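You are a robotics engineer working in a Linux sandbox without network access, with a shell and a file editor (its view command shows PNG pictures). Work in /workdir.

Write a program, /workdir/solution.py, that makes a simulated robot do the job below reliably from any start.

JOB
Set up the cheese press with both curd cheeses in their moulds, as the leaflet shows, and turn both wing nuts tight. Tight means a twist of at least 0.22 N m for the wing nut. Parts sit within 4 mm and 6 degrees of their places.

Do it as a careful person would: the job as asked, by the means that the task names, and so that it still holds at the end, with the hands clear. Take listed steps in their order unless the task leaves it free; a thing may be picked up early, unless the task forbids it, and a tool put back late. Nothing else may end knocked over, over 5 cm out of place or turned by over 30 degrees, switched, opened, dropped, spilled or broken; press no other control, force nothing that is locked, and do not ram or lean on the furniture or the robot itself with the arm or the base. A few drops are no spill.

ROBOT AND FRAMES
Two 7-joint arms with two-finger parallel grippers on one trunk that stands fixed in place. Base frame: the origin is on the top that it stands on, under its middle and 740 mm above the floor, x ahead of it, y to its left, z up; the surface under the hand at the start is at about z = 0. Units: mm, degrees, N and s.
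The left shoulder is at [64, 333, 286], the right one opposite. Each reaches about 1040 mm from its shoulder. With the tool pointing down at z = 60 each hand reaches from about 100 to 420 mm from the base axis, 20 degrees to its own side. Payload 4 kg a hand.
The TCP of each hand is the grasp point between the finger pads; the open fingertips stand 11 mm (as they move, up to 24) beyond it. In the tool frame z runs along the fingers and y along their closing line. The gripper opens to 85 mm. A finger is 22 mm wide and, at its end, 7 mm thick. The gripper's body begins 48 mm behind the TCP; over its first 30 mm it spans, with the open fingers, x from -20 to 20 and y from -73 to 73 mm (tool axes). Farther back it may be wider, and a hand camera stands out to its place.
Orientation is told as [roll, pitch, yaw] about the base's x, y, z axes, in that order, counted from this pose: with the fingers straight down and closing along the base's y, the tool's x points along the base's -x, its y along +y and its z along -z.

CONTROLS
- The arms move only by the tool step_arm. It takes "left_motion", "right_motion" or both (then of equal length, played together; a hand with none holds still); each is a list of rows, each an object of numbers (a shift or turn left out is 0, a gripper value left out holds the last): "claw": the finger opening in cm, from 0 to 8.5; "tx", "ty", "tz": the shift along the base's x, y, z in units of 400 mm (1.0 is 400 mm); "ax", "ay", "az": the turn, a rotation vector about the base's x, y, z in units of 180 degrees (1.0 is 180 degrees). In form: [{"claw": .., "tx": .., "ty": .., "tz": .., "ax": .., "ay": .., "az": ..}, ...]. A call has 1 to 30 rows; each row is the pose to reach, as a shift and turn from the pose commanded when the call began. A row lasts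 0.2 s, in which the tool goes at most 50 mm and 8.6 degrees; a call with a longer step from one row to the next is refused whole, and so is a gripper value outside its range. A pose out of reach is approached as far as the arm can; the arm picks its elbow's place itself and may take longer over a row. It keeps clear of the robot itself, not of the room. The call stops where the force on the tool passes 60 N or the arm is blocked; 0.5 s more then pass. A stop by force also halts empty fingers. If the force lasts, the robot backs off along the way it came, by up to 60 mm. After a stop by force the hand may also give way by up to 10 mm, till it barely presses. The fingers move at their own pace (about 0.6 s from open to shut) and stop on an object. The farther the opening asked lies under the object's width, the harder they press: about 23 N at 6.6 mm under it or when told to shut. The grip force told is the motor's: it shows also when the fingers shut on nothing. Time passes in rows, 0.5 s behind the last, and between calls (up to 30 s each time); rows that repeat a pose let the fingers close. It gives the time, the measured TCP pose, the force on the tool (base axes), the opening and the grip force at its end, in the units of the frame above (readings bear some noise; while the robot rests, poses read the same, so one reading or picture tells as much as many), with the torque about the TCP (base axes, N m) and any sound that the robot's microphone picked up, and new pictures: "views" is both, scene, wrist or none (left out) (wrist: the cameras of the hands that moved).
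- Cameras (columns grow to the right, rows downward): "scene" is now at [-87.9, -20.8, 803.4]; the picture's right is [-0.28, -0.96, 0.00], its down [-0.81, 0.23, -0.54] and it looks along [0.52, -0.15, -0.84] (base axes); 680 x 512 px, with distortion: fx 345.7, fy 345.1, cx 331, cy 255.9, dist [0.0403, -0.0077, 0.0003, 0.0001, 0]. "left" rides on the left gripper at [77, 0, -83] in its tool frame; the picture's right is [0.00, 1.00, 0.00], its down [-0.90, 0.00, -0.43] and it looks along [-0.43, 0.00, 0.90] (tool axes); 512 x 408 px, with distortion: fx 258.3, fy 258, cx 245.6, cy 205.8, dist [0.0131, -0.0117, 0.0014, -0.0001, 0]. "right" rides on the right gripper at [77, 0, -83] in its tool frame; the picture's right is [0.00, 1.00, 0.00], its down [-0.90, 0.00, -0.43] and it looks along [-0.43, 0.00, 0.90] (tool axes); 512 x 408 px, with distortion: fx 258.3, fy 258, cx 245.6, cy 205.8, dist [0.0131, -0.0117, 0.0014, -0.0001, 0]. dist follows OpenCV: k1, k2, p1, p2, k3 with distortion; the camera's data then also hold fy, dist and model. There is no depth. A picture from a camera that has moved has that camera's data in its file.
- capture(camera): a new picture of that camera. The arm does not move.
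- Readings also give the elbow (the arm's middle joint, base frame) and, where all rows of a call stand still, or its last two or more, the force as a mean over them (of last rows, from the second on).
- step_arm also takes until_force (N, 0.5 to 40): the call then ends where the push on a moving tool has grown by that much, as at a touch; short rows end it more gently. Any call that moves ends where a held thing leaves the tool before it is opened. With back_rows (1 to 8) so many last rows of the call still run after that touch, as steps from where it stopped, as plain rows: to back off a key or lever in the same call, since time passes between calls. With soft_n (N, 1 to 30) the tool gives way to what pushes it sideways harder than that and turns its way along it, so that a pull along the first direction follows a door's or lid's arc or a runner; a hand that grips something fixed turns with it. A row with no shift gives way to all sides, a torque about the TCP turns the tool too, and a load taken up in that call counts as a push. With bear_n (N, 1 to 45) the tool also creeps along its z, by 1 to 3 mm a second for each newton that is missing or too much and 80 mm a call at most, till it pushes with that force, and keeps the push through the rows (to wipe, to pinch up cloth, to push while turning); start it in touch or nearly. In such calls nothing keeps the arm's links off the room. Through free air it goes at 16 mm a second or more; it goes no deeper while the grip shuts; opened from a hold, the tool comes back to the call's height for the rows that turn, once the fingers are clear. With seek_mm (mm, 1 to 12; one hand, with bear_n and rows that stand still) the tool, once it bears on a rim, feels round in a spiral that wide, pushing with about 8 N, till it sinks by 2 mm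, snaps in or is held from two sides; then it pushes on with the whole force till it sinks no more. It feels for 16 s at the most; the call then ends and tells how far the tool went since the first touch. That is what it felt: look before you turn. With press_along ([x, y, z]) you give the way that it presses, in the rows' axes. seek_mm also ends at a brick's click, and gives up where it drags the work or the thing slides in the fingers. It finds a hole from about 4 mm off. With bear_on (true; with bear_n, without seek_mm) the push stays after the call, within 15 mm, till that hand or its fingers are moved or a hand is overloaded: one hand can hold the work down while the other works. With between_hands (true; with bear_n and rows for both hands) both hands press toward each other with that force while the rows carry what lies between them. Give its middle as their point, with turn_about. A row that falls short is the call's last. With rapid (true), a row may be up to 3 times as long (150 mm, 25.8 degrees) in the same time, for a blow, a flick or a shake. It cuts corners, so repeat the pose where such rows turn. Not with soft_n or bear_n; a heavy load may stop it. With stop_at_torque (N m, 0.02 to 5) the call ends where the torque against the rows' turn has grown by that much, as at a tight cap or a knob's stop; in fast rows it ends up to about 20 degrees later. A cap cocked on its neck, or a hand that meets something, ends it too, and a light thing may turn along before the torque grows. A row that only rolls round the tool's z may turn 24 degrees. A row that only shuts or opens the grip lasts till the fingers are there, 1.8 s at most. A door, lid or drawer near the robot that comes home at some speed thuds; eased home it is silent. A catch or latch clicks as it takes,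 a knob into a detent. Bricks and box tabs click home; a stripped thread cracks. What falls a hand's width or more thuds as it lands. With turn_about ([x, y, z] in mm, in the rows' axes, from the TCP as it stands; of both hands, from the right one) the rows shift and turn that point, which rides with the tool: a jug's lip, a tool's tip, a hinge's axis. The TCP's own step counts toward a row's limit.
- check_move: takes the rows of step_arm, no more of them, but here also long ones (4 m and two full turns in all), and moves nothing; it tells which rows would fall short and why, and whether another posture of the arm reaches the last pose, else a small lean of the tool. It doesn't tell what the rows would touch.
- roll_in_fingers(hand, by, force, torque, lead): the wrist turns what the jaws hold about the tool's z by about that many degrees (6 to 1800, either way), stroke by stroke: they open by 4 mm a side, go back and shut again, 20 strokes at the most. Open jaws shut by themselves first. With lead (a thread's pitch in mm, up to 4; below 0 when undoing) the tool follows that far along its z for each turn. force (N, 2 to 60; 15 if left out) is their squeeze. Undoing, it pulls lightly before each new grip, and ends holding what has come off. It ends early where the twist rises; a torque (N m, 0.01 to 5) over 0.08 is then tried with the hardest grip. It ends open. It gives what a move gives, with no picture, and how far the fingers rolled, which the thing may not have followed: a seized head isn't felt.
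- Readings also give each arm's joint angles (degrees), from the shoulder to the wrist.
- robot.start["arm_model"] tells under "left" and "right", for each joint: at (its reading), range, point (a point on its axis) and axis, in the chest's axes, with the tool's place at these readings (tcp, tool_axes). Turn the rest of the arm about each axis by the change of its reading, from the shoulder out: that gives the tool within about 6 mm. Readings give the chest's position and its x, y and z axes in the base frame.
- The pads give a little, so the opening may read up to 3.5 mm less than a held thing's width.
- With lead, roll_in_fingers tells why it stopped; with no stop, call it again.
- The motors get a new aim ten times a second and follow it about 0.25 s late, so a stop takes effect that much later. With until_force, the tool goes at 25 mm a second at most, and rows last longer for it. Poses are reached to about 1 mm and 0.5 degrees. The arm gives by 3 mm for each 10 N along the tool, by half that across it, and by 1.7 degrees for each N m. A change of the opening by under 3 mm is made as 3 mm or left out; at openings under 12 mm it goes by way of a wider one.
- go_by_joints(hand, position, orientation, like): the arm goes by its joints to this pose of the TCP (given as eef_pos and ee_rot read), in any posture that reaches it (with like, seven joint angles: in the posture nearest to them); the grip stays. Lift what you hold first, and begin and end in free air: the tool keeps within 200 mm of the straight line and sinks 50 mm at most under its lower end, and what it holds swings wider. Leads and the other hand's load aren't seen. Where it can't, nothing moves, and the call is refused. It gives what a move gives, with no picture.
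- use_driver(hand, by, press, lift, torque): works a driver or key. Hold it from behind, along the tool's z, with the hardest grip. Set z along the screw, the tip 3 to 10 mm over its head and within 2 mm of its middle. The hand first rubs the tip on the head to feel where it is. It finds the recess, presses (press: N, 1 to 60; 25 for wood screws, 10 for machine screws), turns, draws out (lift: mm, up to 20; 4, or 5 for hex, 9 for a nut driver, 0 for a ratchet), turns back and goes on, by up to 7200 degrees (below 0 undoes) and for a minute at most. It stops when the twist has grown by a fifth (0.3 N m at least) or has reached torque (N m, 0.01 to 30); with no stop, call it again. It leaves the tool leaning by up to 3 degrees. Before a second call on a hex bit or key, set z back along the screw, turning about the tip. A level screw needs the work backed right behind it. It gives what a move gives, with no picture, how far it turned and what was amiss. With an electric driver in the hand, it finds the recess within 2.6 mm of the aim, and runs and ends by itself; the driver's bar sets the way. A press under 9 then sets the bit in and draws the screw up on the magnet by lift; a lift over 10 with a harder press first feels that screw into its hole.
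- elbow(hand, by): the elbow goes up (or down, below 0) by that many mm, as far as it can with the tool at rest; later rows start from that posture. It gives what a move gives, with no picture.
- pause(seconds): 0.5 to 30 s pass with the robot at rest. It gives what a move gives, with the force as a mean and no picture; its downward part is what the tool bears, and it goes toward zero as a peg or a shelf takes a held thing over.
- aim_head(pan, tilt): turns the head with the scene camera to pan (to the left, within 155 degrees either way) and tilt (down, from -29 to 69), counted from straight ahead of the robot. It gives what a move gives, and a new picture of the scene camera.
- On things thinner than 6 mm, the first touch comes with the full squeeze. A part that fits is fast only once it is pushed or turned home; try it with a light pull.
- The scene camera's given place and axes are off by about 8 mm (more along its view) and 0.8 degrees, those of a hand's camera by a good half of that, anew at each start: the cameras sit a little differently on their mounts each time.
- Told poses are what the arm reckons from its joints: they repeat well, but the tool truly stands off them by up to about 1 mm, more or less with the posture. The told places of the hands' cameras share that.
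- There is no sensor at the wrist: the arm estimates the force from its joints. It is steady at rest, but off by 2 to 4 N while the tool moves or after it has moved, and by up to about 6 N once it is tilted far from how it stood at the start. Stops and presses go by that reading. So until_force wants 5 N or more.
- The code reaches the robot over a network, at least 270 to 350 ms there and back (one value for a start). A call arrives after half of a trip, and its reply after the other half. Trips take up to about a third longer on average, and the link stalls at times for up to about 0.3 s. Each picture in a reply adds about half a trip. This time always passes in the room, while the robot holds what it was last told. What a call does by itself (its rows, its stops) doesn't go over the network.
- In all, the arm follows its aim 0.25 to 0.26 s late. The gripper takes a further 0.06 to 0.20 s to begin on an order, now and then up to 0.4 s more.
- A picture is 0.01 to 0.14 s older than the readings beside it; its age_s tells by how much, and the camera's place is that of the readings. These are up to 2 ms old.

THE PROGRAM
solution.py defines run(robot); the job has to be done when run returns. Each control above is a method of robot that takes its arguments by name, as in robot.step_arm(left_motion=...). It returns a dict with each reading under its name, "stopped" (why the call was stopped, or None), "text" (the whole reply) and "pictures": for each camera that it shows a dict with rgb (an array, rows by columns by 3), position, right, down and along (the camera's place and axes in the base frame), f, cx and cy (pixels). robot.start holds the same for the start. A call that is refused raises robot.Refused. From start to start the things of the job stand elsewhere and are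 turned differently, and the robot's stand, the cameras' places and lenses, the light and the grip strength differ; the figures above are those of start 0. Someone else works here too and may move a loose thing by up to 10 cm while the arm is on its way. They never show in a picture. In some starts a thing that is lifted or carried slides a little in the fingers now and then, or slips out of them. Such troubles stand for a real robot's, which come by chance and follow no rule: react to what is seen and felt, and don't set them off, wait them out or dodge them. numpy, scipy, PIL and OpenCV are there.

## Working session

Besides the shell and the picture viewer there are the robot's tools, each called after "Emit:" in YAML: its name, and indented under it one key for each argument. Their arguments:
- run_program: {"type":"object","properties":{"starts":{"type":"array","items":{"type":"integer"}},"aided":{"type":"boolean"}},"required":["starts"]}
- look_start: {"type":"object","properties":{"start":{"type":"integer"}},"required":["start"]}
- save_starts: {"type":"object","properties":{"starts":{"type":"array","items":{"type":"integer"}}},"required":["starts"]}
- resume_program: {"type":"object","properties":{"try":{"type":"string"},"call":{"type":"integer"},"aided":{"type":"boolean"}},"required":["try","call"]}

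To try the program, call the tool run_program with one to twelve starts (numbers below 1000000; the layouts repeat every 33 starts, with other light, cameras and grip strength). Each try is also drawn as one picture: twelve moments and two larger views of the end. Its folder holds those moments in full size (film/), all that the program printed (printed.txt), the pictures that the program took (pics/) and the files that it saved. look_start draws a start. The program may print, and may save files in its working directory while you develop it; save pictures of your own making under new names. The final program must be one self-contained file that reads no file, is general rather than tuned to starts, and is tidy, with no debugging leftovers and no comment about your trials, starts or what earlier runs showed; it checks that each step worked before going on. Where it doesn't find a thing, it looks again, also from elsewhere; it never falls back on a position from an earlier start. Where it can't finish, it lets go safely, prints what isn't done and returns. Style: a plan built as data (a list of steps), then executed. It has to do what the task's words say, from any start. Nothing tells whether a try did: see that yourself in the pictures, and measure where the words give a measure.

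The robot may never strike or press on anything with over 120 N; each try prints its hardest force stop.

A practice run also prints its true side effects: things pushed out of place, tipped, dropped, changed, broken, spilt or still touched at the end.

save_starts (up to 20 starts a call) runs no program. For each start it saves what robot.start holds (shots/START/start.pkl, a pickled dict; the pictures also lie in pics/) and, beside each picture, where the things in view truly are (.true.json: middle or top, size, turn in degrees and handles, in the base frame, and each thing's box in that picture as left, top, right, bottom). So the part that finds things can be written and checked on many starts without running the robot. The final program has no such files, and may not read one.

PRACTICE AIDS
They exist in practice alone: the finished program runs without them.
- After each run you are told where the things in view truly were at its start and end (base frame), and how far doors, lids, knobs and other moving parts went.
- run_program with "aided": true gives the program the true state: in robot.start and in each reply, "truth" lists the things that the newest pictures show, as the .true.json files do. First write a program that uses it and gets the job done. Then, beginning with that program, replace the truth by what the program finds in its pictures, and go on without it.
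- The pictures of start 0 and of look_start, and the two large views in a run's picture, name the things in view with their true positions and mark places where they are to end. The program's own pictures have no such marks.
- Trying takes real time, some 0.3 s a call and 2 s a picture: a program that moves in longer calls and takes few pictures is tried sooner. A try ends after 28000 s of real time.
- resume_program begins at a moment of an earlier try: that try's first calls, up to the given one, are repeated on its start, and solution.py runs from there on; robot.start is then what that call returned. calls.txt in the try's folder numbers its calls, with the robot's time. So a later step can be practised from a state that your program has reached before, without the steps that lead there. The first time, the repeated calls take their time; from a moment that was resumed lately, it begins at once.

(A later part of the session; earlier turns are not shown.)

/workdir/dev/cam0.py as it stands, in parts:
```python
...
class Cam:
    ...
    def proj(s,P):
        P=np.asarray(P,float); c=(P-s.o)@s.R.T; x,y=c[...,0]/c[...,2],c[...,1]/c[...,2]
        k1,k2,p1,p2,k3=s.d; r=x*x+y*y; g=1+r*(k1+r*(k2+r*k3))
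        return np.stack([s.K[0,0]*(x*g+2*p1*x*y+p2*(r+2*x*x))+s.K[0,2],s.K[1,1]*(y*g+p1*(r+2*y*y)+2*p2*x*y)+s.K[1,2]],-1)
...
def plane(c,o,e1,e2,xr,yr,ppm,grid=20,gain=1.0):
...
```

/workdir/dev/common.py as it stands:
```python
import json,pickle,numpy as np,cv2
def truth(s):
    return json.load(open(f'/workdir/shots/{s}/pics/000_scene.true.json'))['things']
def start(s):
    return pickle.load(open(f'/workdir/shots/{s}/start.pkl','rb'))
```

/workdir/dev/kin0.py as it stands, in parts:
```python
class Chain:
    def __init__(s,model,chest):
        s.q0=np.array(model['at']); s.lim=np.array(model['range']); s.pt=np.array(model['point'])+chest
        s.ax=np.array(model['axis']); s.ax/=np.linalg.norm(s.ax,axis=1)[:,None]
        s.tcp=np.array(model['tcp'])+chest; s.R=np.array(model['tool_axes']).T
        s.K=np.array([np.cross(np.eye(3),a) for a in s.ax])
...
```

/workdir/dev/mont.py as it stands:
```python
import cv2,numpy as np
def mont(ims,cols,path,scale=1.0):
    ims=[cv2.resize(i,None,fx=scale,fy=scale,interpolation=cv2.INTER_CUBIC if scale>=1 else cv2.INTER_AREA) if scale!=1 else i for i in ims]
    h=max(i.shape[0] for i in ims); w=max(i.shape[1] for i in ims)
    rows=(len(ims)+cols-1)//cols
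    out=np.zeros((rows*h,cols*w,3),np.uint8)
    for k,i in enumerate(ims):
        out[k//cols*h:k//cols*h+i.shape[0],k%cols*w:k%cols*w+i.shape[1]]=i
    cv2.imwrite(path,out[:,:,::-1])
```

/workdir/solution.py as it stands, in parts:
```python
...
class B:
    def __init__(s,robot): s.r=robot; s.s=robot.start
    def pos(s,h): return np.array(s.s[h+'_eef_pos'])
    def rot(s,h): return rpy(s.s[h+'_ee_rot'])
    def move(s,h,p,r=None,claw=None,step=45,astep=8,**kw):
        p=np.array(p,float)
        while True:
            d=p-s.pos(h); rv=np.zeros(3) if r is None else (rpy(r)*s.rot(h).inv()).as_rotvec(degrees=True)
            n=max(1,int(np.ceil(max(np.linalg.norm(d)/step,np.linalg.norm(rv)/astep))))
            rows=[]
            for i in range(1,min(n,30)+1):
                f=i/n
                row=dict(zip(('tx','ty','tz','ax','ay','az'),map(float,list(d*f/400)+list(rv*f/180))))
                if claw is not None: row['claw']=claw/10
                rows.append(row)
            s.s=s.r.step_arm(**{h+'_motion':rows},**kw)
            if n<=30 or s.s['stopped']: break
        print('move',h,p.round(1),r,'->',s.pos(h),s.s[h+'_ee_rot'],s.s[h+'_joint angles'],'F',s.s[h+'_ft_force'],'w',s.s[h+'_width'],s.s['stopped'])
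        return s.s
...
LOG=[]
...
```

View /workdir/v/a.png

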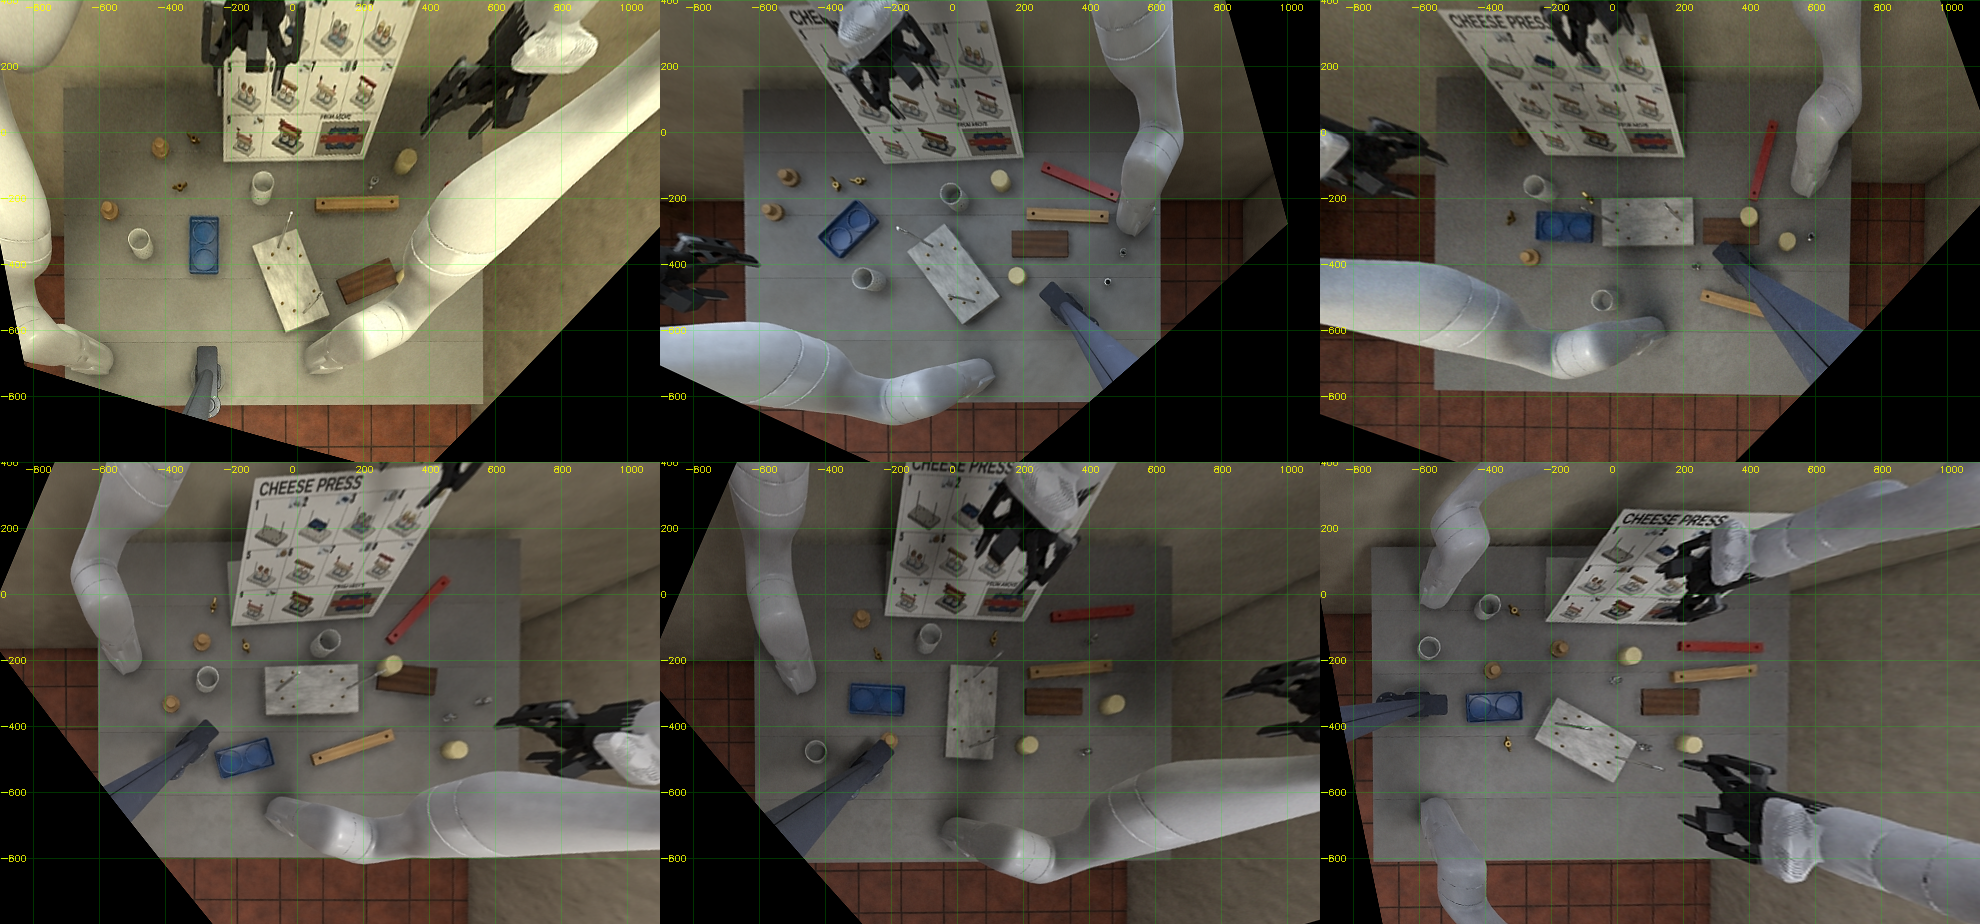

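```bash
cd /workdir
cd dev && cat > col.py <<'E'
from cam0 import *; from mont import *; from common import *
import collections
D=collections.defaultdict(list); tb=[]
for s in range(33):
    st=start(s); T=truth(s)
    for cn,p in st['pictures'].items():
        c=Cam(p); f=c.rgb.astype(float); H,W=f.shape[:2]
        def samp(P):
            uv=np.round(c.proj(P)).astype(int); ok=(uv[:,0]>3)&(uv[:,0]<W-3)&(uv[:,1]>3)&(uv[:,1]<(H-3 if cn=='scene' else 235))&((P-c.o)@c.R[2]>0)
            return f[uv[ok,1],uv[ok,0]] if ok.mean()>.8 else None
        for t in T:
            n=t['name']; a=np.radians(t['yaw']); R=np.array([[np.cos(a),np.sin(a)],[-np.sin(a),np.cos(a)]]); sz=np.array(t['size'])
            if 'leaf' in n: continue
            g=np.random.uniform(-1,1,(60,2))*sz[:2]*.22
            z=20 if 'base' in n else sz[2]/2+t['centre'][2] if 'nut' not in n else 10
            x=samp(np.c_[g@R+t['centre'][:2],np.full(60,z)])
            an=np.linspace(0,6.28,60); ring=np.c_[np.cos(an)*(sz[0]*.6+35),np.sin(an)*(sz[1]*.6+35)]
            b=samp(np.c_[ring@R+t['centre'][:2],np.zeros(60)])
            if x is None or b is None: continue
            b=np.median(b,0); x=np.median(x,0)/b; m=x.mean()
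            D[n,cn=='scene'].append([m,(x[0]-x[1])/m,(x[1]-x[2])/m]); tb.append([b.mean(),b[0]/b[1],b[2]/b[1]])
np.set_printoptions(precision=2,suppress=True,linewidth=200)
for k in sorted(D): print(k,len(D[k]),*np.percentile(D[k],[4,50,96],axis=0).T)
print(np.percentile(tb,[1,50,99],axis=0).T)
mont([start(s)['pictures'][h]['rgb'][:300] for s in (2,5,11,13,16,22,24,31) for h in('left','right')],4,'../v/a.png')
E
python3 col.py
```

```text
('cheese mould', False) 41 [0.66 0.88 1.07] [-0.05 -0.03  0.  ] [-0.03 -0.01  0.04]
('cheese mould', True) 66 [0.65 0.95 1.34] [-0.04 -0.02  0.02] [-0.03  0.    0.05]
('cheese press base', False) 2 [1.51 1.54 1.56] [-0.02 -0.01 -0.01] [-0.02 -0.01  0.  ]
('cheese press base', True) 33 [1.38 1.55 1.73] [-0.04 -0.01  0.  ] [-0.03 -0.01  0.02]
('curd board', False) 8 [0.52 0.57 0.6 ] [0.29 0.31 0.38] [0.15 0.18 0.21]
('curd board', True) 33 [0.45 0.56 0.67] [0.26 0.36 0.43] [0.16 0.22 0.31]
('curd cheese', False) 20 [1.62 1.69 1.88] [-0.01  0.04  0.06] [0.22 0.24 0.25]
('curd cheese', True) 64 [1.16 1.69 1.93] [-0.03  0.04  0.07] [-0.    0.23  0.28]
('press spring', False) 19 [0.26 0.74 1.21] [-0.03  0.01  0.04] [-0.05  0.01  0.04]
('press spring', True) 63 [0.57 0.9  1.36] [-0.05  0.    0.03] [-0.04 -0.01  0.03]
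('red top bar', False) 9 [0.72 0.77 0.83] [0.96 1.11 1.24] [-0.05  0.02  0.06]
('red top bar', True) 33 [0.62 0.83 1.23] [-0.05  0.9   1.13] [-0.05  0.01  0.11]
('whey tray', False) 13 [0.67 0.73 0.83] [-0.39 -0.36 -0.27] [-0.62 -0.57 -0.49]
('whey tray', True) 33 [0.6  0.71 0.85] [-0.41 -0.34 -0.18] [-0.61 -0.55 -0.37]
('wing nut', False) 35 [0.48 0.67 0.9 ] [0.02 0.22 0.34] [0.09 0.46 0.57]
('wing nut', True) 66 [0.46 0.75 1.01] [-0.02  0.1   0.24] [-0.01  0.23  0.5 ]
('wooden follower', False) 24 [1.04 1.1  1.19] [0.21 0.24 0.26] [0.25 0.3  0.32]
('wooden follower', True) 66 [0.72 1.01 1.19] [-0.    0.21  0.28] [0.   0.27 0.37]
('wooden press bar', False) 12 [1.09 1.2  1.25] [0.09 0.23 0.26] [0.3  0.31 0.34]
('wooden press bar', True) 33 [0.92 1.16 1.26] [0.15 0.22 0.25] [0.23 0.31 0.34]
[[ 57.13  88.17 126.5 ]
 [  0.96   1.05   1.16]
 [  0.78   0.95   1.03]]
```

View /workdir/v/a.png

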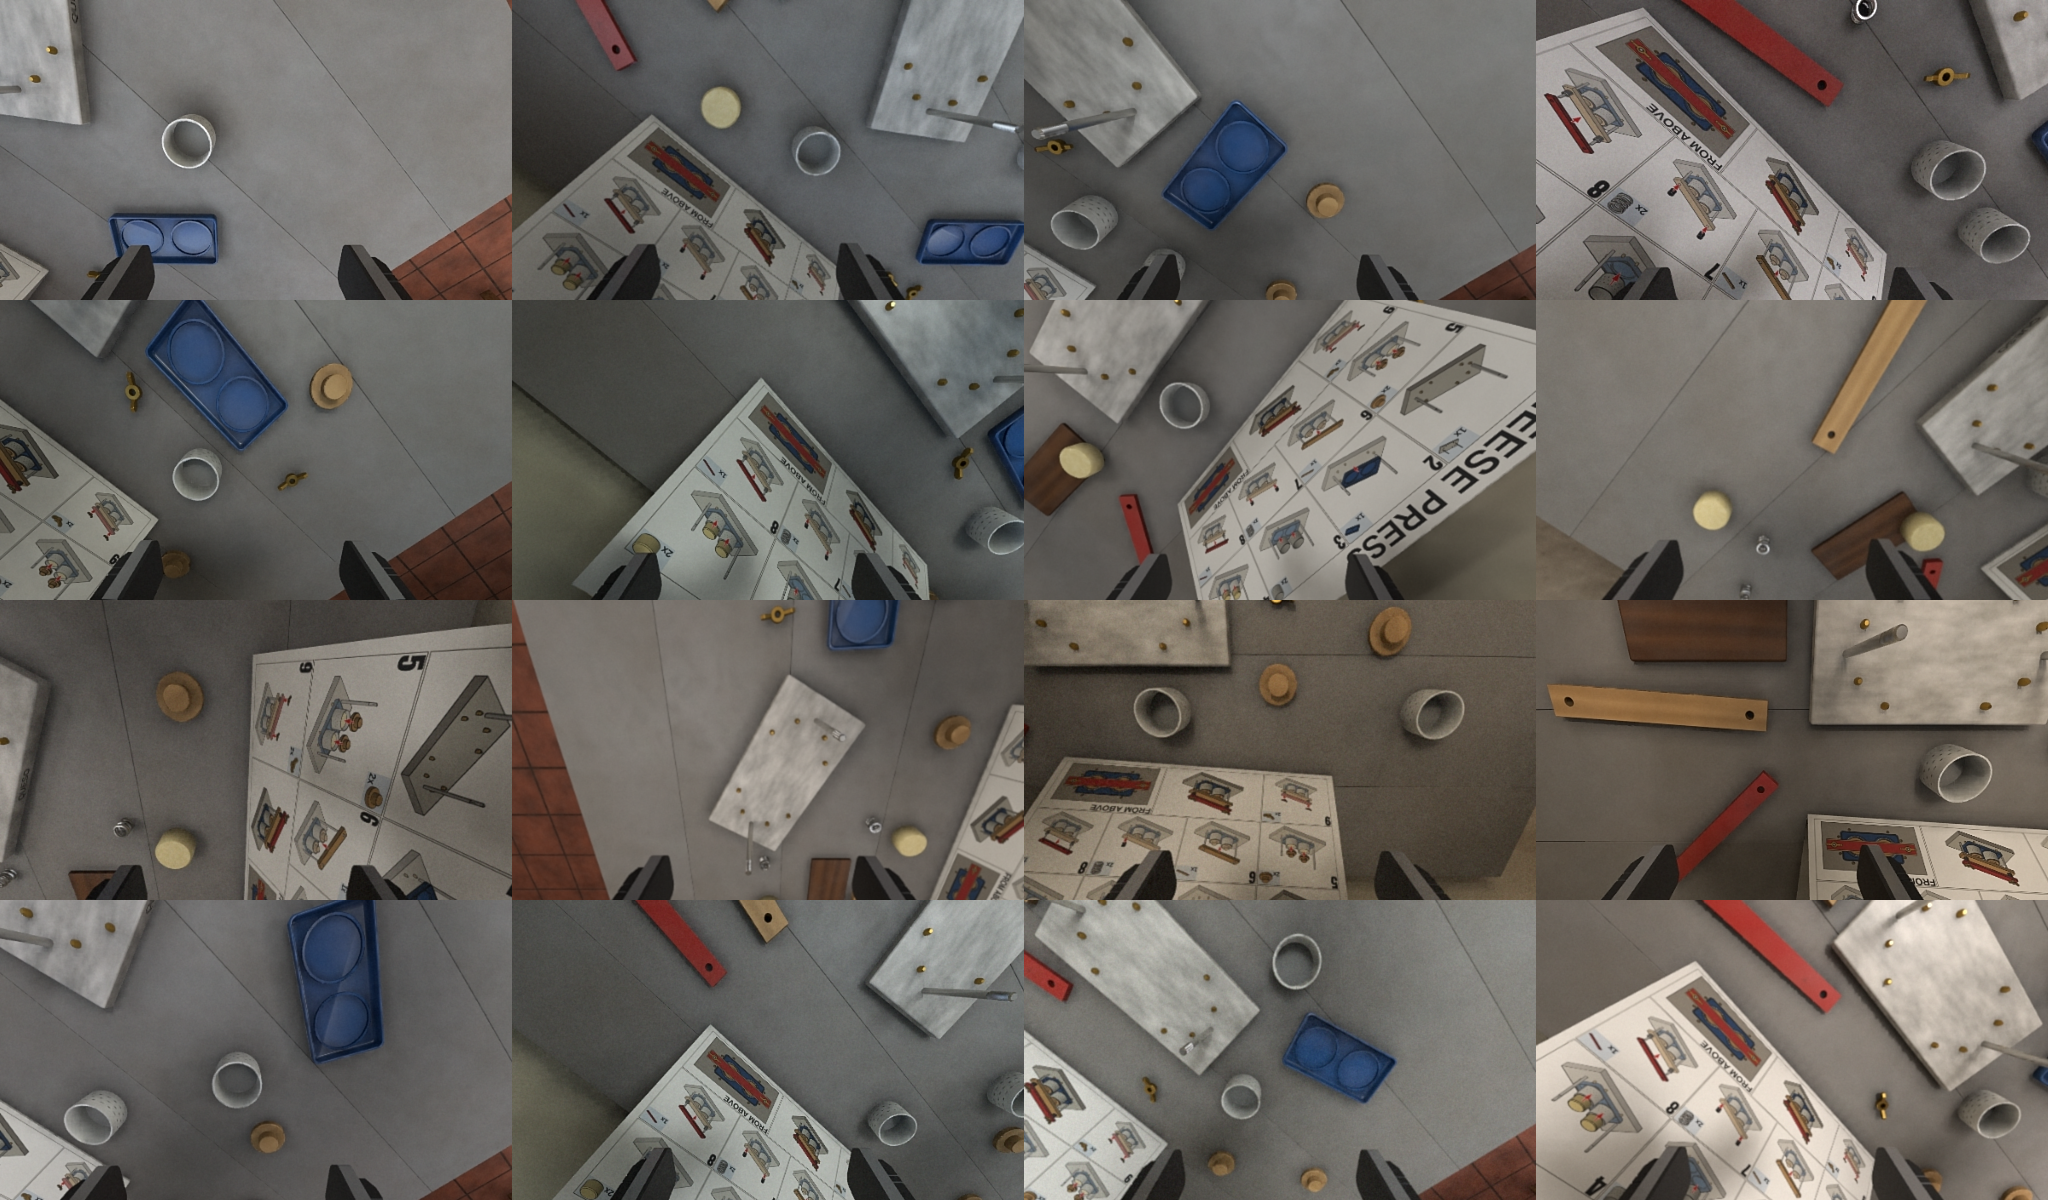

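```bash
mkdir -p /workdir/src && cd /workdir/src && cat > a_geometry.py <<'E'
"""Set up a cheese press as its leaflet shows and turn both wing nuts tight.

Every part is found in the pictures, measured again from close by before it is
gripped, measured in the fingers, set into its place under force guard and
checked there.  Lengths are in mm, angles in degrees, poses are 4 x 4 matrices.
"""
from dataclasses import dataclass, field
from functools import lru_cache
from itertools import product

import cv2
import numpy as np
from scipy import ndimage
from scipy.optimize import least_squares
from scipy.spatial.transform import Rotation


class Trouble(Exception):
    """Something did not go as planned."""


# ------------------------------------------------------------------ poses

def shift(x=0.0, y=0.0, z=0.0):
    pose = np.eye(4)
    pose[:3, 3] = x, y, z
    return pose


def turn(x=0.0, y=0.0, z=0.0):
    """The turn by a rotation vector."""
    pose = np.eye(4)
    pose[:3, :3] = Rotation.from_rotvec([x, y, z], degrees=True).as_matrix()
    return pose


def flat(x, y, yaw=0.0, z=0.0):
    return shift(x, y, z) @ turn(z=yaw)


def inverse(pose):
    return np.linalg.inv(pose)


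def carry(pose, points):
    return points @ pose[:3, :3].T + pose[:3, 3]


def nudged(pose, change):
    """The pose shifted and turned about its own origin, along the outer axes."""
    result = turn(*change[3:]) @ pose
    result[:3, 3] = pose[:3, 3] + change[:3]
    return result


def difference(start, end):
    """The change that nudges one pose into another."""
    spin = Rotation.from_matrix(end[:3, :3] @ start[:3, :3].T).as_rotvec(degrees=True)
    return np.r_[end[:3, 3] - start[:3, 3], spin]


def length(vectors):
    return np.sqrt(np.sum(np.square(vectors), axis=-1))


def unit(vectors):
    return vectors / np.maximum(length(vectors), 1e-9)[..., None]


def yaw_of(pose):
    return np.degrees(np.arctan2(pose[1, 0], pose[0, 0]))


def lean_of(pose):
    """The angle between the pose's z axis and the vertical, either way up."""
    return np.degrees(np.arccos(min(1.0, abs(pose[2, 2]))))


def apart(first, second):
    """The level distance of two poses."""
    return length(first[:2, 3] - second[:2, 3])


# ------------------------------------------------------------------ solids

class Solid:
    """A block, or a cylinder along z that may have a bore, centred on `place`."""

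    def __init__(self, half, place, is_round=False, bore=0.0):
        self.half, self.place = np.array(half, float), place
        self.is_round, self.bore = is_round, bore
        self.back = inverse(place)

    def moved(self, pose):
        return Solid(self.half, pose @ self.place, self.is_round, self.bore)

    def distance(self, points):
        """Signed distance of points from the surface."""
        local = np.abs(carry(self.back, points))
        if self.is_round:
            radial = np.hypot(local[..., 0], local[..., 1])
            side = radial - self.half[0]
            if self.bore:
                side = np.maximum(side, self.bore - radial)
            beyond = np.stack([side, local[..., 2] - self.half[2]], -1)
        else:
            beyond = local - self.half
        return length(np.maximum(beyond, 0)) + np.minimum(beyond.max(-1), 0)

    def hides(self, points, eye, skin=0.3):
        """Whether the solid, less a thin skin, stands between the points and the eye."""
        start = carry(self.back, points)
        way = carry(self.back, eye) - start
        way = np.where(np.abs(way) < 1e-9, 1e-9, way)
        half = np.maximum(self.half - skin, 0.05)
        near, far = (-half - start) / way, (half - start) / way
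        enter = np.maximum(np.minimum(near, far).max(-1), 0)
        leave = np.minimum(np.maximum(near, far).min(-1), 1)
        if not self.is_round:
            return enter < leave

        def within(radius):
            square = np.sum(way[:, :2] ** 2, -1)
            middle = -np.sum(start[:, :2] * way[:, :2], -1) / square
            spread = middle ** 2 - (np.sum(start[:, :2] ** 2, -1) - radius ** 2) / square
            spread = np.sqrt(np.maximum(spread, 0))
            return middle - spread, middle + spread

        first, last = within(half[0])
        enter, leave = np.maximum(enter, first), np.minimum(leave, last)
        if not self.bore:
            return enter < leave
        first, last = within(self.bore + skin)
        return (enter < leave) & ((enter < first) | (last < leave))

    def skin(self, spacing):
        """Points spread over the surface."""
        def steps(half):
            return np.linspace(-half, half, int(np.ceil(2 * half / spacing)) + 1)

        if self.is_round:
            radius = self.half[0]
            angles = np.linspace(0, 2 * np.pi, max(8, int(6.3 * radius / spacing)), endpoint=False)
            local = np.array([(radius * np.cos(a), radius * np.sin(a), z)
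                              for a in angles for z in steps(self.half[2])])
        else:
            local = np.array(list(product(*map(steps, self.half))))
            local = local[(np.abs(local) > self.half - 1e-6).any(1)]
        return carry(self.place, local)


def block(xs, ys, zs, pose=None):
    low, high = np.sort([xs, ys, zs]).T
    place = shift(*(low + high) / 2)
    return Solid((high - low) / 2, place if pose is None else pose @ place)


def slab(long, wide, z0, z1):
    return block((-long / 2, long / 2), (-wide / 2, wide / 2), (z0, z1))


def disc(radius, z0, z1, x=0.0, y=0.0, bore=0.0):
    return Solid((radius, radius, (z1 - z0) / 2), shift(x, y, (z0 + z1) / 2), True, bore)


def along(start, end):
    """The pose midway between two points whose z axis runs through both."""
    start, end = np.asarray(start, float), np.asarray(end, float)
    place = shift(*(start + end) / 2)
    place[:3, :3] = Rotation.align_vectors([end - start], [[0, 0, 1]])[0].as_matrix()
    return place


def rod(start, end, radius):
    return Solid((radius, radius, length(np.subtract(end, start)) / 2), along(start, end), True)


def clearance(points, radii, solids, enough=40.0):
    """For each set of spheres (sets, spheres, 3), its least distance from the solids."""
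    least = np.full(len(points), float(enough))
    radii = np.broadcast_to(radii, points.shape[1:2])
    low, high = points.min(0) - radii[:, None], points.max(0) + radii[:, None]
    for solid in solids:
        centre, reach = solid.place[:3, 3], np.abs(solid.place[:3, :3]) @ solid.half + enough
        near = ((low < centre + reach) & (high > centre - reach)).all(1)
        if near.any():
            least = np.minimum(least, (solid.distance(points[:, near]) - radii[near]).min(1))
    return least

E
cat > b_parts.py <<'E'

# ------------------------------------------------------------------ the parts

SLAB_TOP, POST_TOP, POST_SPAN, RING_SPAN = 20.0, 161.0, 104.0, 40.0
SIDES = (-1, 1)
PINS = [(a * x, b * y) for x, y in ((88, 25), (55, 50)) for a in SIDES for b in SIDES]
LEAFLET_FACE = shift(0, -85, 0) @ turn(x=58)

SOLIDS = {
    "base": [slab(270, 140, 0, SLAB_TOP)]
    + [disc(4, SLAB_TOP, POST_TOP, s * POST_SPAN) for s in SIDES]
    + [disc(4, SLAB_TOP, 30, x, y) for x, y in PINS],
    "tray": [slab(164, 88, 0, 3)]
    + [block((-82, 82), (s * 41, s * 44), (0, 18)) for s in SIDES]
    + [block((s * 79, s * 82), (-44, 44), (0, 18)) for s in SIDES]
    + [disc(34, 3, 8, s * RING_SPAN, bore=31.5) for s in SIDES],
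    "mould": [disc(30, 0, 48, bore=27.5)],
    "cheese": [disc(25.5, 0, 34)],
    "follower": [disc(26, 0, 10), disc(14, 10, 28)],
    "wooden bar": [slab(244, 34, 0, 16)],
    "spring": [disc(10.2, 0, 24, bore=6.5)],
    "red bar": [slab(244, 28, 0, 12)],
    "wing nut": [disc(9, 0, 10, bore=4)] + [block((s * 9, s * 23), (-2.5, 2.5), (4, 18)) for s in SIDES],
    "board": [slab(170, 80, 0, 10)],
    "leaflet": [block((-210, 210), (0, 312), (-8, 0), LEAFLET_FACE), block((-210, 210), (-60, 100), (0, 30))],
}


@dataclass(eq=False)
class Thing:
    kind: str
    pose: np.ndarray

    @property
    def solids(self):
        return [solid.moved(self.pose) for solid in SOLIDS[self.kind]]

E
cat > d_arm.py <<'E'

# ------------------------------------------------------------------ the robot's body

HANDS = ("left", "right")
DOWN = np.diag([-1.0, 1.0, -1.0, 1.0])
WIDE_OPEN = 85.0
MAST = [disc(50, 0, 80), block((-100, 87), (-27, 27), (78, 104)), disc(25, 100, 122, -75),
        rod((0, 0, 100), (-165, 0, 770), 24), disc(110, 720, 900, -150)]


def tip_reach(opening):
    """How far the fingertips stand beyond the grasp point; they swing on 57 mm links."""
    return np.sqrt(57.15 ** 2 - (opening / 2 - 6) ** 2) - 33.0


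@lru_cache(maxsize=256)
def hand_solids(opening):
    """Fingers, linkage, body and cameras in the tool frame."""
    tip, gap = tip_reach(opening), opening / 2
    solids = [block((-16, 16), (-28, 28), (-75, -48)), block((-20, 20), (-42, 42), (-102, -70)),
              disc(39, -205, -100), block((-59, -30), (-19, 19), (-123, -83)),
              block((62, 100), (-16, 16), (-118, -84)), block((35, 82), (-48, 48), (-176, -138))]
    for s in SIDES:
        knuckle = (0, s * (gap + 24), tip - 46)
        solids += [block((-11, 11), (s * gap, s * (gap + 7)), (tip - 6, tip)),
                   block((-11, 11), (s * gap, s * (gap + 13)), (tip - 40, tip - 6)),
                   block((-16, 16), (s * (gap + 1), s * (gap + 30)), (tip - 54, tip - 41))]
        for start, end, half in (((0, s * (55 + 0.08 * opening), -66 - 0.3 * opening), knuckle, (15, 8)),
                                 ((0, s * 13, -78), (0, s * (gap + 8), tip - 48), (19.5, 7))):
            solids.append(Solid((*half, length(np.subtract(end, start)) / 2), along(start, end)))
    return solids


@lru_cache(maxsize=256)
def hand_skin(opening):
    return np.vstack([solid.skin(11 if solid.place[2, 3] > -40 else 19) for solid in hand_solids(opening)])


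@lru_cache(maxsize=None)
def part_skin(kind):
    return np.vstack([solid.skin(11) for solid in SOLIDS[kind]])


class Arm:
    """The kinematics of one arm; joint angles and poses come in batches."""

    LINK_RADII = np.array([52.0] * 6 + [47.0] * 6 + [43.0] * 3)

    def __init__(self, model, chest):
        self.limits = np.array(model["range"], float)
        self.rest = np.array(model["at"], float)
        self.points = carry(chest, np.array(model["point"], float))
        self.axes = unit(np.array(model["axis"], float) @ chest[:3, :3].T)
        self.tool = shift(*model["tcp"])
        self.tool[:3, :3] = Rotation.from_matrix(np.transpose(model["tool_axes"])).as_matrix()
        self.tool = chest @ self.tool
        tool, points, axes = (value[0] for value in self.chain(np.zeros((1, 7))))
        self.signs = np.sign([axis[1 if joint % 2 else 2] for joint, axis in enumerate(axes)])
        self.upright = tool[:3, :3]
        self.shoulder = np.r_[points[0, :2], points[1, 2]]
        self.upper, self.fore, self.wrist = np.diff([*points[[1, 3, 5], 2], tool[2, 3]])
        self.column = [disc(52, 0, 200, *self.shoulder[:2]), disc(58, 200, 340, *self.shoulder[:2])]

    def chain(self, joints):
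        """Tool poses, and a point on and the direction of each joint's axis."""
        angles = np.radians(joints - self.rest)
        spin, offset = np.tile(np.eye(3), (len(joints), 1, 1)), np.zeros((len(joints), 3))
        points, axes = [], []
        for angle, point, axis in zip(angles.T, self.points, self.axes):
            points.append(spin @ point + offset)
            axes.append(spin @ axis)
            spin = spin @ Rotation.from_rotvec(angle[:, None] * axis).as_matrix()
            offset = points[-1] - spin @ point
        moves = np.tile(np.eye(4), (len(joints), 1, 1))
        moves[:, :3, :3], moves[:, :3, 3] = spin, offset
        return moves @ self.tool, np.stack(points, 1), np.stack(axes, 1)

    def pose(self, joints):
        return self.chain(np.array([joints], float))[0][0]

    def settle(self, joints, poses, rounds, keep_elbow=False):
        """The nearest joint angles that give the poses, and how far they miss."""
        for _ in range(rounds):
            tools, points, axes = self.chain(joints)
            spins = Rotation.from_matrix(poses[:, :3, :3] @ tools[:, :3, :3].transpose(0, 2, 1))
            miss = np.c_[poses[:, :3, 3] - tools[:, :3, 3], 200 * spins.as_rotvec()]
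            rates = np.concatenate([np.cross(axes, tools[:, None, :3, 3] - points), 200 * axes], 2)
            if keep_elbow:
                rates[:, 2] = 0
            push = np.linalg.solve(rates.transpose(0, 2, 1) @ rates + 25 * np.eye(6), miss[..., None])
            joints = joints + np.clip(np.degrees(rates @ push)[..., 0], -20, 20)
        return joints, length(miss)

    def solve(self, poses, swivel=0.0):
        """Joint angles with the elbow up, and their room to the limits (negative: out of reach)."""
        wrists = poses[:, :3, 3] - self.wrist * poses[:, :3, 2] - self.shoulder
        cosine = (length(wrists) ** 2 - self.upper ** 2 - self.fore ** 2) / (2 * self.upper * self.fore)
        bend = np.arccos(np.clip(cosine, -0.9, 0.995))
        roll = np.full(len(poses), np.radians(swivel))
        ahead, aside = self.fore * np.sin(bend) * np.cos(roll), self.fore * np.sin(bend) * np.sin(roll)
        up = self.upper + self.fore * np.cos(bend)
        lift = np.arccos(np.clip(wrists[:, 2] / np.hypot(ahead, up), -1, 1)) - np.arctan2(ahead, up)
        swing = np.arctan2(wrists[:, 1], wrists[:, 0]) - np.arctan2(aside, ahead * np.cos(lift) + up * np.sin(lift))
        forearm = Rotation.from_euler("ZYZ", np.c_[swing, lift, roll]) * Rotation.from_euler("y", bend[:, None])
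        rest = forearm.inv().as_matrix() @ poses[:, :3, :3] @ self.upright.T
        side = np.where(rest[:, 0, 2] < 0, -1, 1)
        wrist = np.c_[np.arctan2(side * rest[:, 1, 2], side * rest[:, 0, 2]),
                      side * np.arccos(np.clip(rest[:, 2, 2], -1, 1)),
                      np.arctan2(side * rest[:, 2, 1], -side * rest[:, 2, 0])]
        joints = np.degrees(np.c_[swing, lift, roll, bend, wrist]) * self.signs
        joints, miss = self.settle(joints, poses, 6, keep_elbow=True)
        joints = (joints + 180) % 360 - 180
        return joints, np.where(miss < 0.5, self.room(joints), -1.0)

    def room(self, joints):
        """Degrees left to the nearest joint limit; a stretched elbow counts as one."""
        spare = np.minimum(joints - self.limits[:, 0], self.limits[:, 1] - joints)
        spare[..., 3] = np.minimum(spare[..., 3], joints[..., 3] - 18)
        return spare.min(-1)

    def follow(self, joints, poses):
        """The joint angles through which the arm goes along the poses."""
        track = [np.array([joints], float)]
        for pose in poses:
            reached, miss = self.settle(track[-1], pose[None], 3)
            if miss[0] > 1.5:
                return None
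            track.append(reached)
        return np.vstack(track[1:])

    def spheres(self, joints):
        """Tool poses, and the centres of spheres that cover upper arm, forearm and wrist."""
        tools, points, _ = self.chain(joints)
        flange = tools[:, :3, 3] - 215 * tools[:, :3, 2]
        links = ((points[:, 1], points[:, 3], np.linspace(0.3, 1, 6)),
                 (points[:, 3], points[:, 5], np.linspace(0.16, 1, 6)),
                 (points[:, 5], flange, np.linspace(0.33, 1, 3)))
        return tools, np.stack([a + (b - a) * part for a, b, parts in links for part in parts], 1)

    def links(self, joints):
        """The arm at these joint angles as solids, without the hand."""
        tool, points, _ = (value[0] for value in self.chain(np.array([joints], float)))
        ends = [points[1], points[3], points[5], tool[:3, 3] - 215 * tool[:3, 2]]
        return [rod(a - 40 * unit(b - a), b + 40 * unit(b - a), radius)
                for a, b, radius in zip(ends, ends[1:], (54, 48, 43))]

E
cd /workdir/dev && cat > load.py <<'E'
import glob,os
def source(skip=()):
    return ''.join(open(f).read() for f in sorted(glob.glob('/workdir/src/[a-y]_*.py')) if os.path.basename(f)[0] not in skip)
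def load():
    import sys,importlib
    open('/workdir/dev/sol.py','w').write(source())
    import sol; return sol
E
python3 -c "
from load import load; S=load(); from common import *
import time
st=start(0); np.set_printoptions(precision=1,suppress=True,linewidth=150)
for h in S.HANDS:
    A=S.Arm(st['arm_model'][h],S.shift(*st['chest position'])); print(A.signs,A.shoulder,A.upper,A.fore,A.wrist,A.upright.round(2).tolist())
    rng=np.random.default_rng(0)
    P=np.array([S.flat(*rng.uniform([100,-500,-180],[600,500,180]),rng.uniform(20,250))@S.turn(y=rng.uniform(-30,30))@S.DOWN for _ in range(500)])
    t=time.time(); q,room=A.solve(P); print(time.time()-t,(room>0).mean(),(room==-1).mean(),q[:3],room[:3])
    d=S.length(P[:,:3,3]-A.wrist*P[:,:3,2]-A.shoulder); print(((room==-1)&(d<715)&(d>250)).sum())
print(len(S.hand_skin(60.)))
"
```

```text
[-1.  1.  1.  1.  1.  1.  1.] [ 59.8 329.9 285.7] 420.7722865472461 314.3735756432968 309.49998947189874 [[-1.0, 0.0, -0.0], [-0.0, -1.0, 0.0], [-0.0, 0.0, 1.0]]
0.010961055755615234 0.66 0.234 [[ 65.8  62.5   0.   58.9  22.1  57.5 -92.3]
 [  9.6  39.7   0.   86.8 -31.7  56.8 106.2]
 [ 61.9  84.2   0.    5.7   1.5  76.5 -12.4]] [40.9 58.2 -1. ]
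0
[ 1.  1. -1.  1. -1.  1. -1.] [  59.8 -330.1  285.7] 420.8203895260832 314.4166668378506 309.50008321939765 [[-1.0, -0.0, -0.0], [0.0, -1.0, 0.0], [-0.0, 0.0, 1.0]]
0.009525537490844727 0.682 0.208 [[  15.6   35.2    0.   139.3   -1.1  -13.3    0.3]
 [  47.9   76.8    0.     5.7    5.7  118.4 -152.6]
 [ -15.4   40.2    0.   112.3   26.7   18.1  -60.6]] [ 5.7 -1.  32.7]
0
636
```

```bash
cd /workdir/dev && python3 -c "
from load import load; S=load(); from common import *
from scipy.spatial.transform import Rotation as Rot
D=[]
for s in range(33):
    st=start(s)
    for h in S.HANDS:
        p=st['pictures'][h]; C=S.shift(*p['position']); C[:3,:3]=np.array([p['right'],p['down'],p['along']]).T
        T=S.shift(*st[h+'_eef_pos']); T[:3,:3]=Rot.from_euler('xyz',st[h+'_ee_rot'],degrees=True).as_matrix(); T=T@S.DOWN
        D.append(S.inverse(T)@C)
np.set_printoptions(precision=4,suppress=True); print(np.mean(D,0),np.std(D,0))
"
cd /workdir/src && cat > e_motion.py <<'E'

# ------------------------------------------------------------------ planning and moving

class Space:
    """What one arm has to keep clear of."""

    def __init__(self, arm, things, body):
        self.arm, self.things, self.body = arm, things, body

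    def hand_gap(self, tools, opening, load=None):
        """Clearance of the hand, and of the points of its load, at each tool pose."""
        skin = hand_skin(round(opening))
        if load is not None:
            skin = np.vstack([skin, load])
        points = skin @ tools[:, :3, :3].transpose(0, 2, 1) + tools[:, None, :3, 3]
        return np.minimum(clearance(points, 0.0, self.things),
                          clearance(points, 6.0, self.body + self.arm.column))

    def arm_gap(self, joints):
        """Clearance of the arm's links, also between the hand and the upper arm."""
        tools, centres = self.arm.spheres(joints)
        radii = Arm.LINK_RADII
        hand = np.stack([tools[:, :3, 3] - back * tools[:, :3, 2] for back in (0, 70, 140)], 1)
        return np.min([clearance(centres, radii + 6, self.things + self.body),
                       clearance(centres[:, 8:], radii[8:] + 6, self.arm.column),
                       length(hand[:, :, None] - centres[:, None, :6]).min((1, 2)) - 115,
                       (centres[..., 2] - radii).min(1)], 0)

    def gap(self, joints, opening, load=None):
        tools = self.arm.chain(joints)[0]
        lowest = tools[:, 2, 3] - 26
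        if load is not None:
            lowest = np.minimum(lowest, (tools[:, 2, :3] @ load.T).min(1) + tools[:, 2, 3])
        return np.min([self.hand_gap(tools, opening, load), self.arm_gap(joints), lowest], 0)

    def raised(self, joints, height, nearest, farthest):
        """The posture with the tool at least that high and the wrist within a ring round the shoulder."""
        pose = self.arm.pose(joints)
        pose[2, 3] = max(pose[2, 3], height)
        wrist = pose[:3, 3] - self.arm.wrist * pose[:3, 2] - self.arm.shoulder
        farthest = min(farthest, np.sqrt(max(680 ** 2 - wrist[2] ** 2, nearest ** 2)))
        radius = length(wrist[:2])
        pose[:2, 3] += wrist[:2] * (np.clip(radius, nearest, farthest) / radius - 1)
        reached, miss = self.arm.settle(joints[None], pose[None], 10, keep_elbow=True)
        return reached[0] if miss[0] < 1 and self.arm.room(reached)[0] > 1 else None

    def route(self, start, goal, opening, load=None):
        """The shortest clear chain of postures from start to goal, or None."""
        margin = min(16.0, *(self.gap(np.array([start, goal]), opening, load) - 2))
        options = [[]]
        for height, ring in product((0, 130, 210, 270, 350), ((250, 700), (300, 360), (450, 700), (560, 700))):
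            first, middle, last = (self.raised(joints, height, *ring) for joints in (start, (start + goal) / 2, goal))
            options += [vias for vias in ([first], [middle], [last], [first, last], [first, middle, last])
                        if all(via is not None for via in vias)]

        def effort(chain):
            steps = np.abs(np.diff(chain, axis=0))
            return np.sum(steps.max(1) + 0.3 * steps[:, :4].sum(1) + 15)

        for chain in sorted((np.array([start, *vias, goal]) for vias in options), key=effort):
            if all(self.gap(between(a, b, spacing), opening, load).min() >= margin
                   for spacing in (9.0, 1.2) for a, b in zip(chain, chain[1:])):
                return chain[1:]
        return None


def between(start, goal, spacing):
    """Postures on the straight way through joint space; the wrist's joints may step wider."""
    span = np.max(np.abs(goal - start) * [1, 1, 1, 1, 0.6, 0.6, 0.25])
    return np.linspace(start, goal, int(span / spacing) + 2)[1:]


def line(start, end, shift_step, turn_step=8.0):
    """Evenly spaced poses from behind start up to end."""
    change = difference(start, end)
    count = int(np.ceil(max(length(change[:3]) / shift_step, length(change[3:]) / turn_step, 1e-6)))
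    return [nudged(start, change * (step + 1) / count) for step in range(count)]


class Body:
    """The robot's controls in terms of poses, with its latest readings."""

    def __init__(self, robot):
        self.robot, self.readings = robot, dict(robot.start)
        chest = shift(*robot.start["chest position"])
        chest[:3, :3] = np.transpose(robot.start["chest axes"])
        self.arms = {hand: Arm(robot.start["arm_model"][hand], chest) for hand in HANDS}

    def call(self, control, **arguments):
        reply = getattr(self.robot, control)(**arguments)
        self.readings.update(reply)
        return reply

    def pose(self, hand):
        pose = shift(*self.readings[hand + "_eef_pos"])
        pose[:3, :3] = Rotation.from_euler("xyz", self.readings[hand + "_ee_rot"], degrees=True).as_matrix()
        return pose @ DOWN

    def joints(self, hand):
        return np.array(self.readings[hand + "_joint angles"], float)

    def opening(self, hand):
        return float(np.clip(self.readings[hand + "_width"], 0, WIDE_OPEN))

    def force(self, hand):
        return np.array(self.readings[hand + "_ft_force"], float)

    def hand(self, hand):
        pose = self.pose(hand)
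        return [solid.moved(pose) for solid in hand_solids(round(self.opening(hand)))]

    def solids(self, hand):
        arm = self.arms[hand]
        return arm.column + arm.links(self.joints(hand)) + self.hand(hand)

    @staticmethod
    def row(change, opening=None):
        row = dict(zip(("tx", "ty", "tz", "ax", "ay", "az"), map(float, change / np.repeat([400, 180], 3))))
        return row if opening is None else dict(row, claw=float(opening) / 10)

    def play(self, hand, rows, **options):
        """Play rows on one hand; returns why they were stopped, if they were."""
        return self.call("step_arm", **{hand + "_motion": rows}, **options)["stopped"]

    def glide(self, hand, *targets, step=30.0, opening=None, **options):
        """Take the tool along straight lines through the targets."""
        poses = [self.pose(hand)]
        for target in targets:
            poses += line(poses[-1], target, step)
        for first in range(1, len(poses), 30):
            here = self.pose(hand)
            rows = [self.row(difference(here, pose), opening) for pose in poses[first:first + 30]]
            stopped = self.play(hand, rows, **options)
            if stopped:
                return stopped
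        return None

    def set_fingers(self, hand, opening, rows=2):
        return self.play(hand, [self.row(np.zeros(6), opening)] * rows)

    def swing(self, hand, joints, splits=2):
        """Go straight through joint space; a way that the robot refuses is tried in halves."""
        pose = self.arms[hand].pose(joints)
        angles = Rotation.from_matrix((pose @ DOWN)[:3, :3]).as_euler("xyz", degrees=True)
        try:
            return self.call("go_by_joints", hand=hand, position=pose[:3, 3].tolist(),
                             orientation=angles.tolist(), like=joints.tolist())["stopped"]
        except self.robot.Refused as refusal:
            if not splits:
                raise Trouble(f"the {hand} arm found no way: {refusal}") from None
        return self.swing(hand, (self.joints(hand) + joints) / 2, splits - 1) or self.swing(hand, joints, splits - 1)

E
cd /workdir/dev && cat > collect.py <<'E'

import pickle
def true_things(truth):
    names={'cheese press base':'base','whey tray':'tray','wooden press bar':'wooden bar','red top bar':'red bar','cheese mould':'mould','curd cheese':'cheese','wooden follower':'follower','press spring':'spring','wing nut':'wing nut','curd board':'board','cheese press leaflet':'leaflet'}
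    return [Thing(names[t['name']],flat(*t['centre'][:2],t['yaw'],max(0,t['foot_top_z'][0]))) for t in truth]
def run(robot):
    B=Body(robot); LOG=[]
    T=true_things(robot.start['truth'])
    leaf=[t for t in T if t.kind=='leaflet'][0]
    def space(h):
        o=HANDS[h=='left']
        return Space(B.arms[h],[s for t in T for s in t.solids]+[block((-1000,1000),(120,300),(0,900),leaf.pose)],MAST+B.solids(o))
    def go(h,poses,need=8):
        sp=space(h); P=np.array(poses); q,room=sp.arm.solve(P); ok=(room>5)&(sp.gap(q,85)>need)
        for i in sorted(np.nonzero(ok)[0],key=lambda i:np.abs(q[i]-B.joints(h)).max())[:3]:
            r=sp.route(B.joints(h),q[i],85)
            if r is None: continue
            for j in r: 
                st=B.swing(h,j)
                if st: print('STOP',st)
            return True
        print('no go',h,P[0,:3,3]); return False
    def snap(h,tag):
        r=robot.capture(camera=h); LOG.append(dict(tag=tag,hand=h,pic=r['pictures'][h],truth=r.get('truth'),readings={k:v for k,v in B.readings.items() if k not in('pictures','text','truth','arm_model')}))
        for n in true_things(r['truth']):
            m=min((t for t in T if t.kind==n.kind),key=lambda t:apart(t.pose,n.pose))
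            if 2<apart(m.pose,n.pose)<130: print('MOVED',n.kind,m.pose[:2,3],n.pose[:2,3],tag,B.readings['time']); m.pose=n.pose
    def park(h):
        s=1 if h=='left' else -1
        go(h,[flat(60+300*np.cos(a),s*(330+300*np.sin(a)),y,300)@DOWN for a in (1.2,) for y in range(0,360,30)])
    for h in HANDS: park(h); 
    snap('scene','parked')
    for h in HANDS:
        base=[t for t in T if t.kind=='base'][0]
        for k,(dx,z) in enumerate(((0,250),(0,200),(40,200),(0,260))):
            x,y=base.pose[:2,3]
            q,_=B.arms[h].solve(np.array([flat(x,y,a,z)@DOWN for a in range(0,360,10)]))
            a=10*np.argmin(np.abs(q[:,6]-(135-90*k)*(1 if h=='left' else -1)))
            if go(h,[flat(x,y,a,z)@shift(-dx)@DOWN]): snap(h,'base')
        if h=='left':
            for d in ([.3,0,0,0,0,0],[0,.5,0,0,0,0],[0,0,0,0,0,.2],[0,0,0,.2,0,0],[0,0,0,0,0,0],[1,0,0,0,0,.5],[0,0,-10,0,0,0],[0,0,0,0,0,0],[0,0,-10,0,0,0],[20,0,0,0,0,0],[0,0,0,0,0,0],[0,0,20,0,0,0]):
                p=B.pose(h); B.play(h,[B.row(np.array(d,float))]); print('servo',d,difference(p,B.pose(h)).round(2),B.force(h))
        x,y=base.pose[:2,3]
        if go(h,[flat(x,y,a,70)@turn(y=-35)@shift(z=190)@DOWN for a in range(0,360,15)]): snap(h,'base')
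        done=set()
        for t in T:
            if t.kind in ('base','leaflet','board') or t.kind in done or (t.pose[1,3]>base.pose[1,3])!=(h=='left'): continue
            if not 260<length(t.pose[:2,3]-B.arms[h].shoulder[:2])<640: continue
            done.add(t.kind); x,y=t.pose[:2,3]
            if 'bar' in t.kind or t.kind=='tray':
                for a,z,p in ((0,110,0),(0,45,0),(90,90,0),(90,90,-35)):
                    if go(h,[t.pose@turn(z=a+f)@shift(-12)@turn(y=p)@shift(z=z)@DOWN for f in (0,180)]): snap(h,t.kind)
            else:
                for z,p in ((90,0),(50,0),(70,-35)):
                    if go(h,[t.pose@turn(z=f)@turn(y=p)@shift(z=z+20*(t.kind=='mould'))@DOWN for f in range(0,360,30)]): snap(h,t.kind)
        park(h)
    for l in LOG: l['pic']['rgb']=cv2.imencode('.png',l['pic']['rgb'])[1]
    pickle.dump(LOG,open('log.pkl','wb'))
E
python3 -c "
from load import *; open('../solution.py','w').write(source()+open('collect.py').read())"
```

```text
[[ -0.0001  -0.9027  -0.4304  76.8984]
 [  1.      -0.      -0.0003  -0.0527]
 [  0.0002  -0.4304   0.9027 -82.7842]
 [  0.       0.       0.       1.    ]] [[0.0009 0.0004 0.0008 0.5112]
 [0.     0.0009 0.0007 0.406 ]
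 [0.0008 0.0008 0.0004 0.2441]
 [0.     0.     0.     0.    ]]
```

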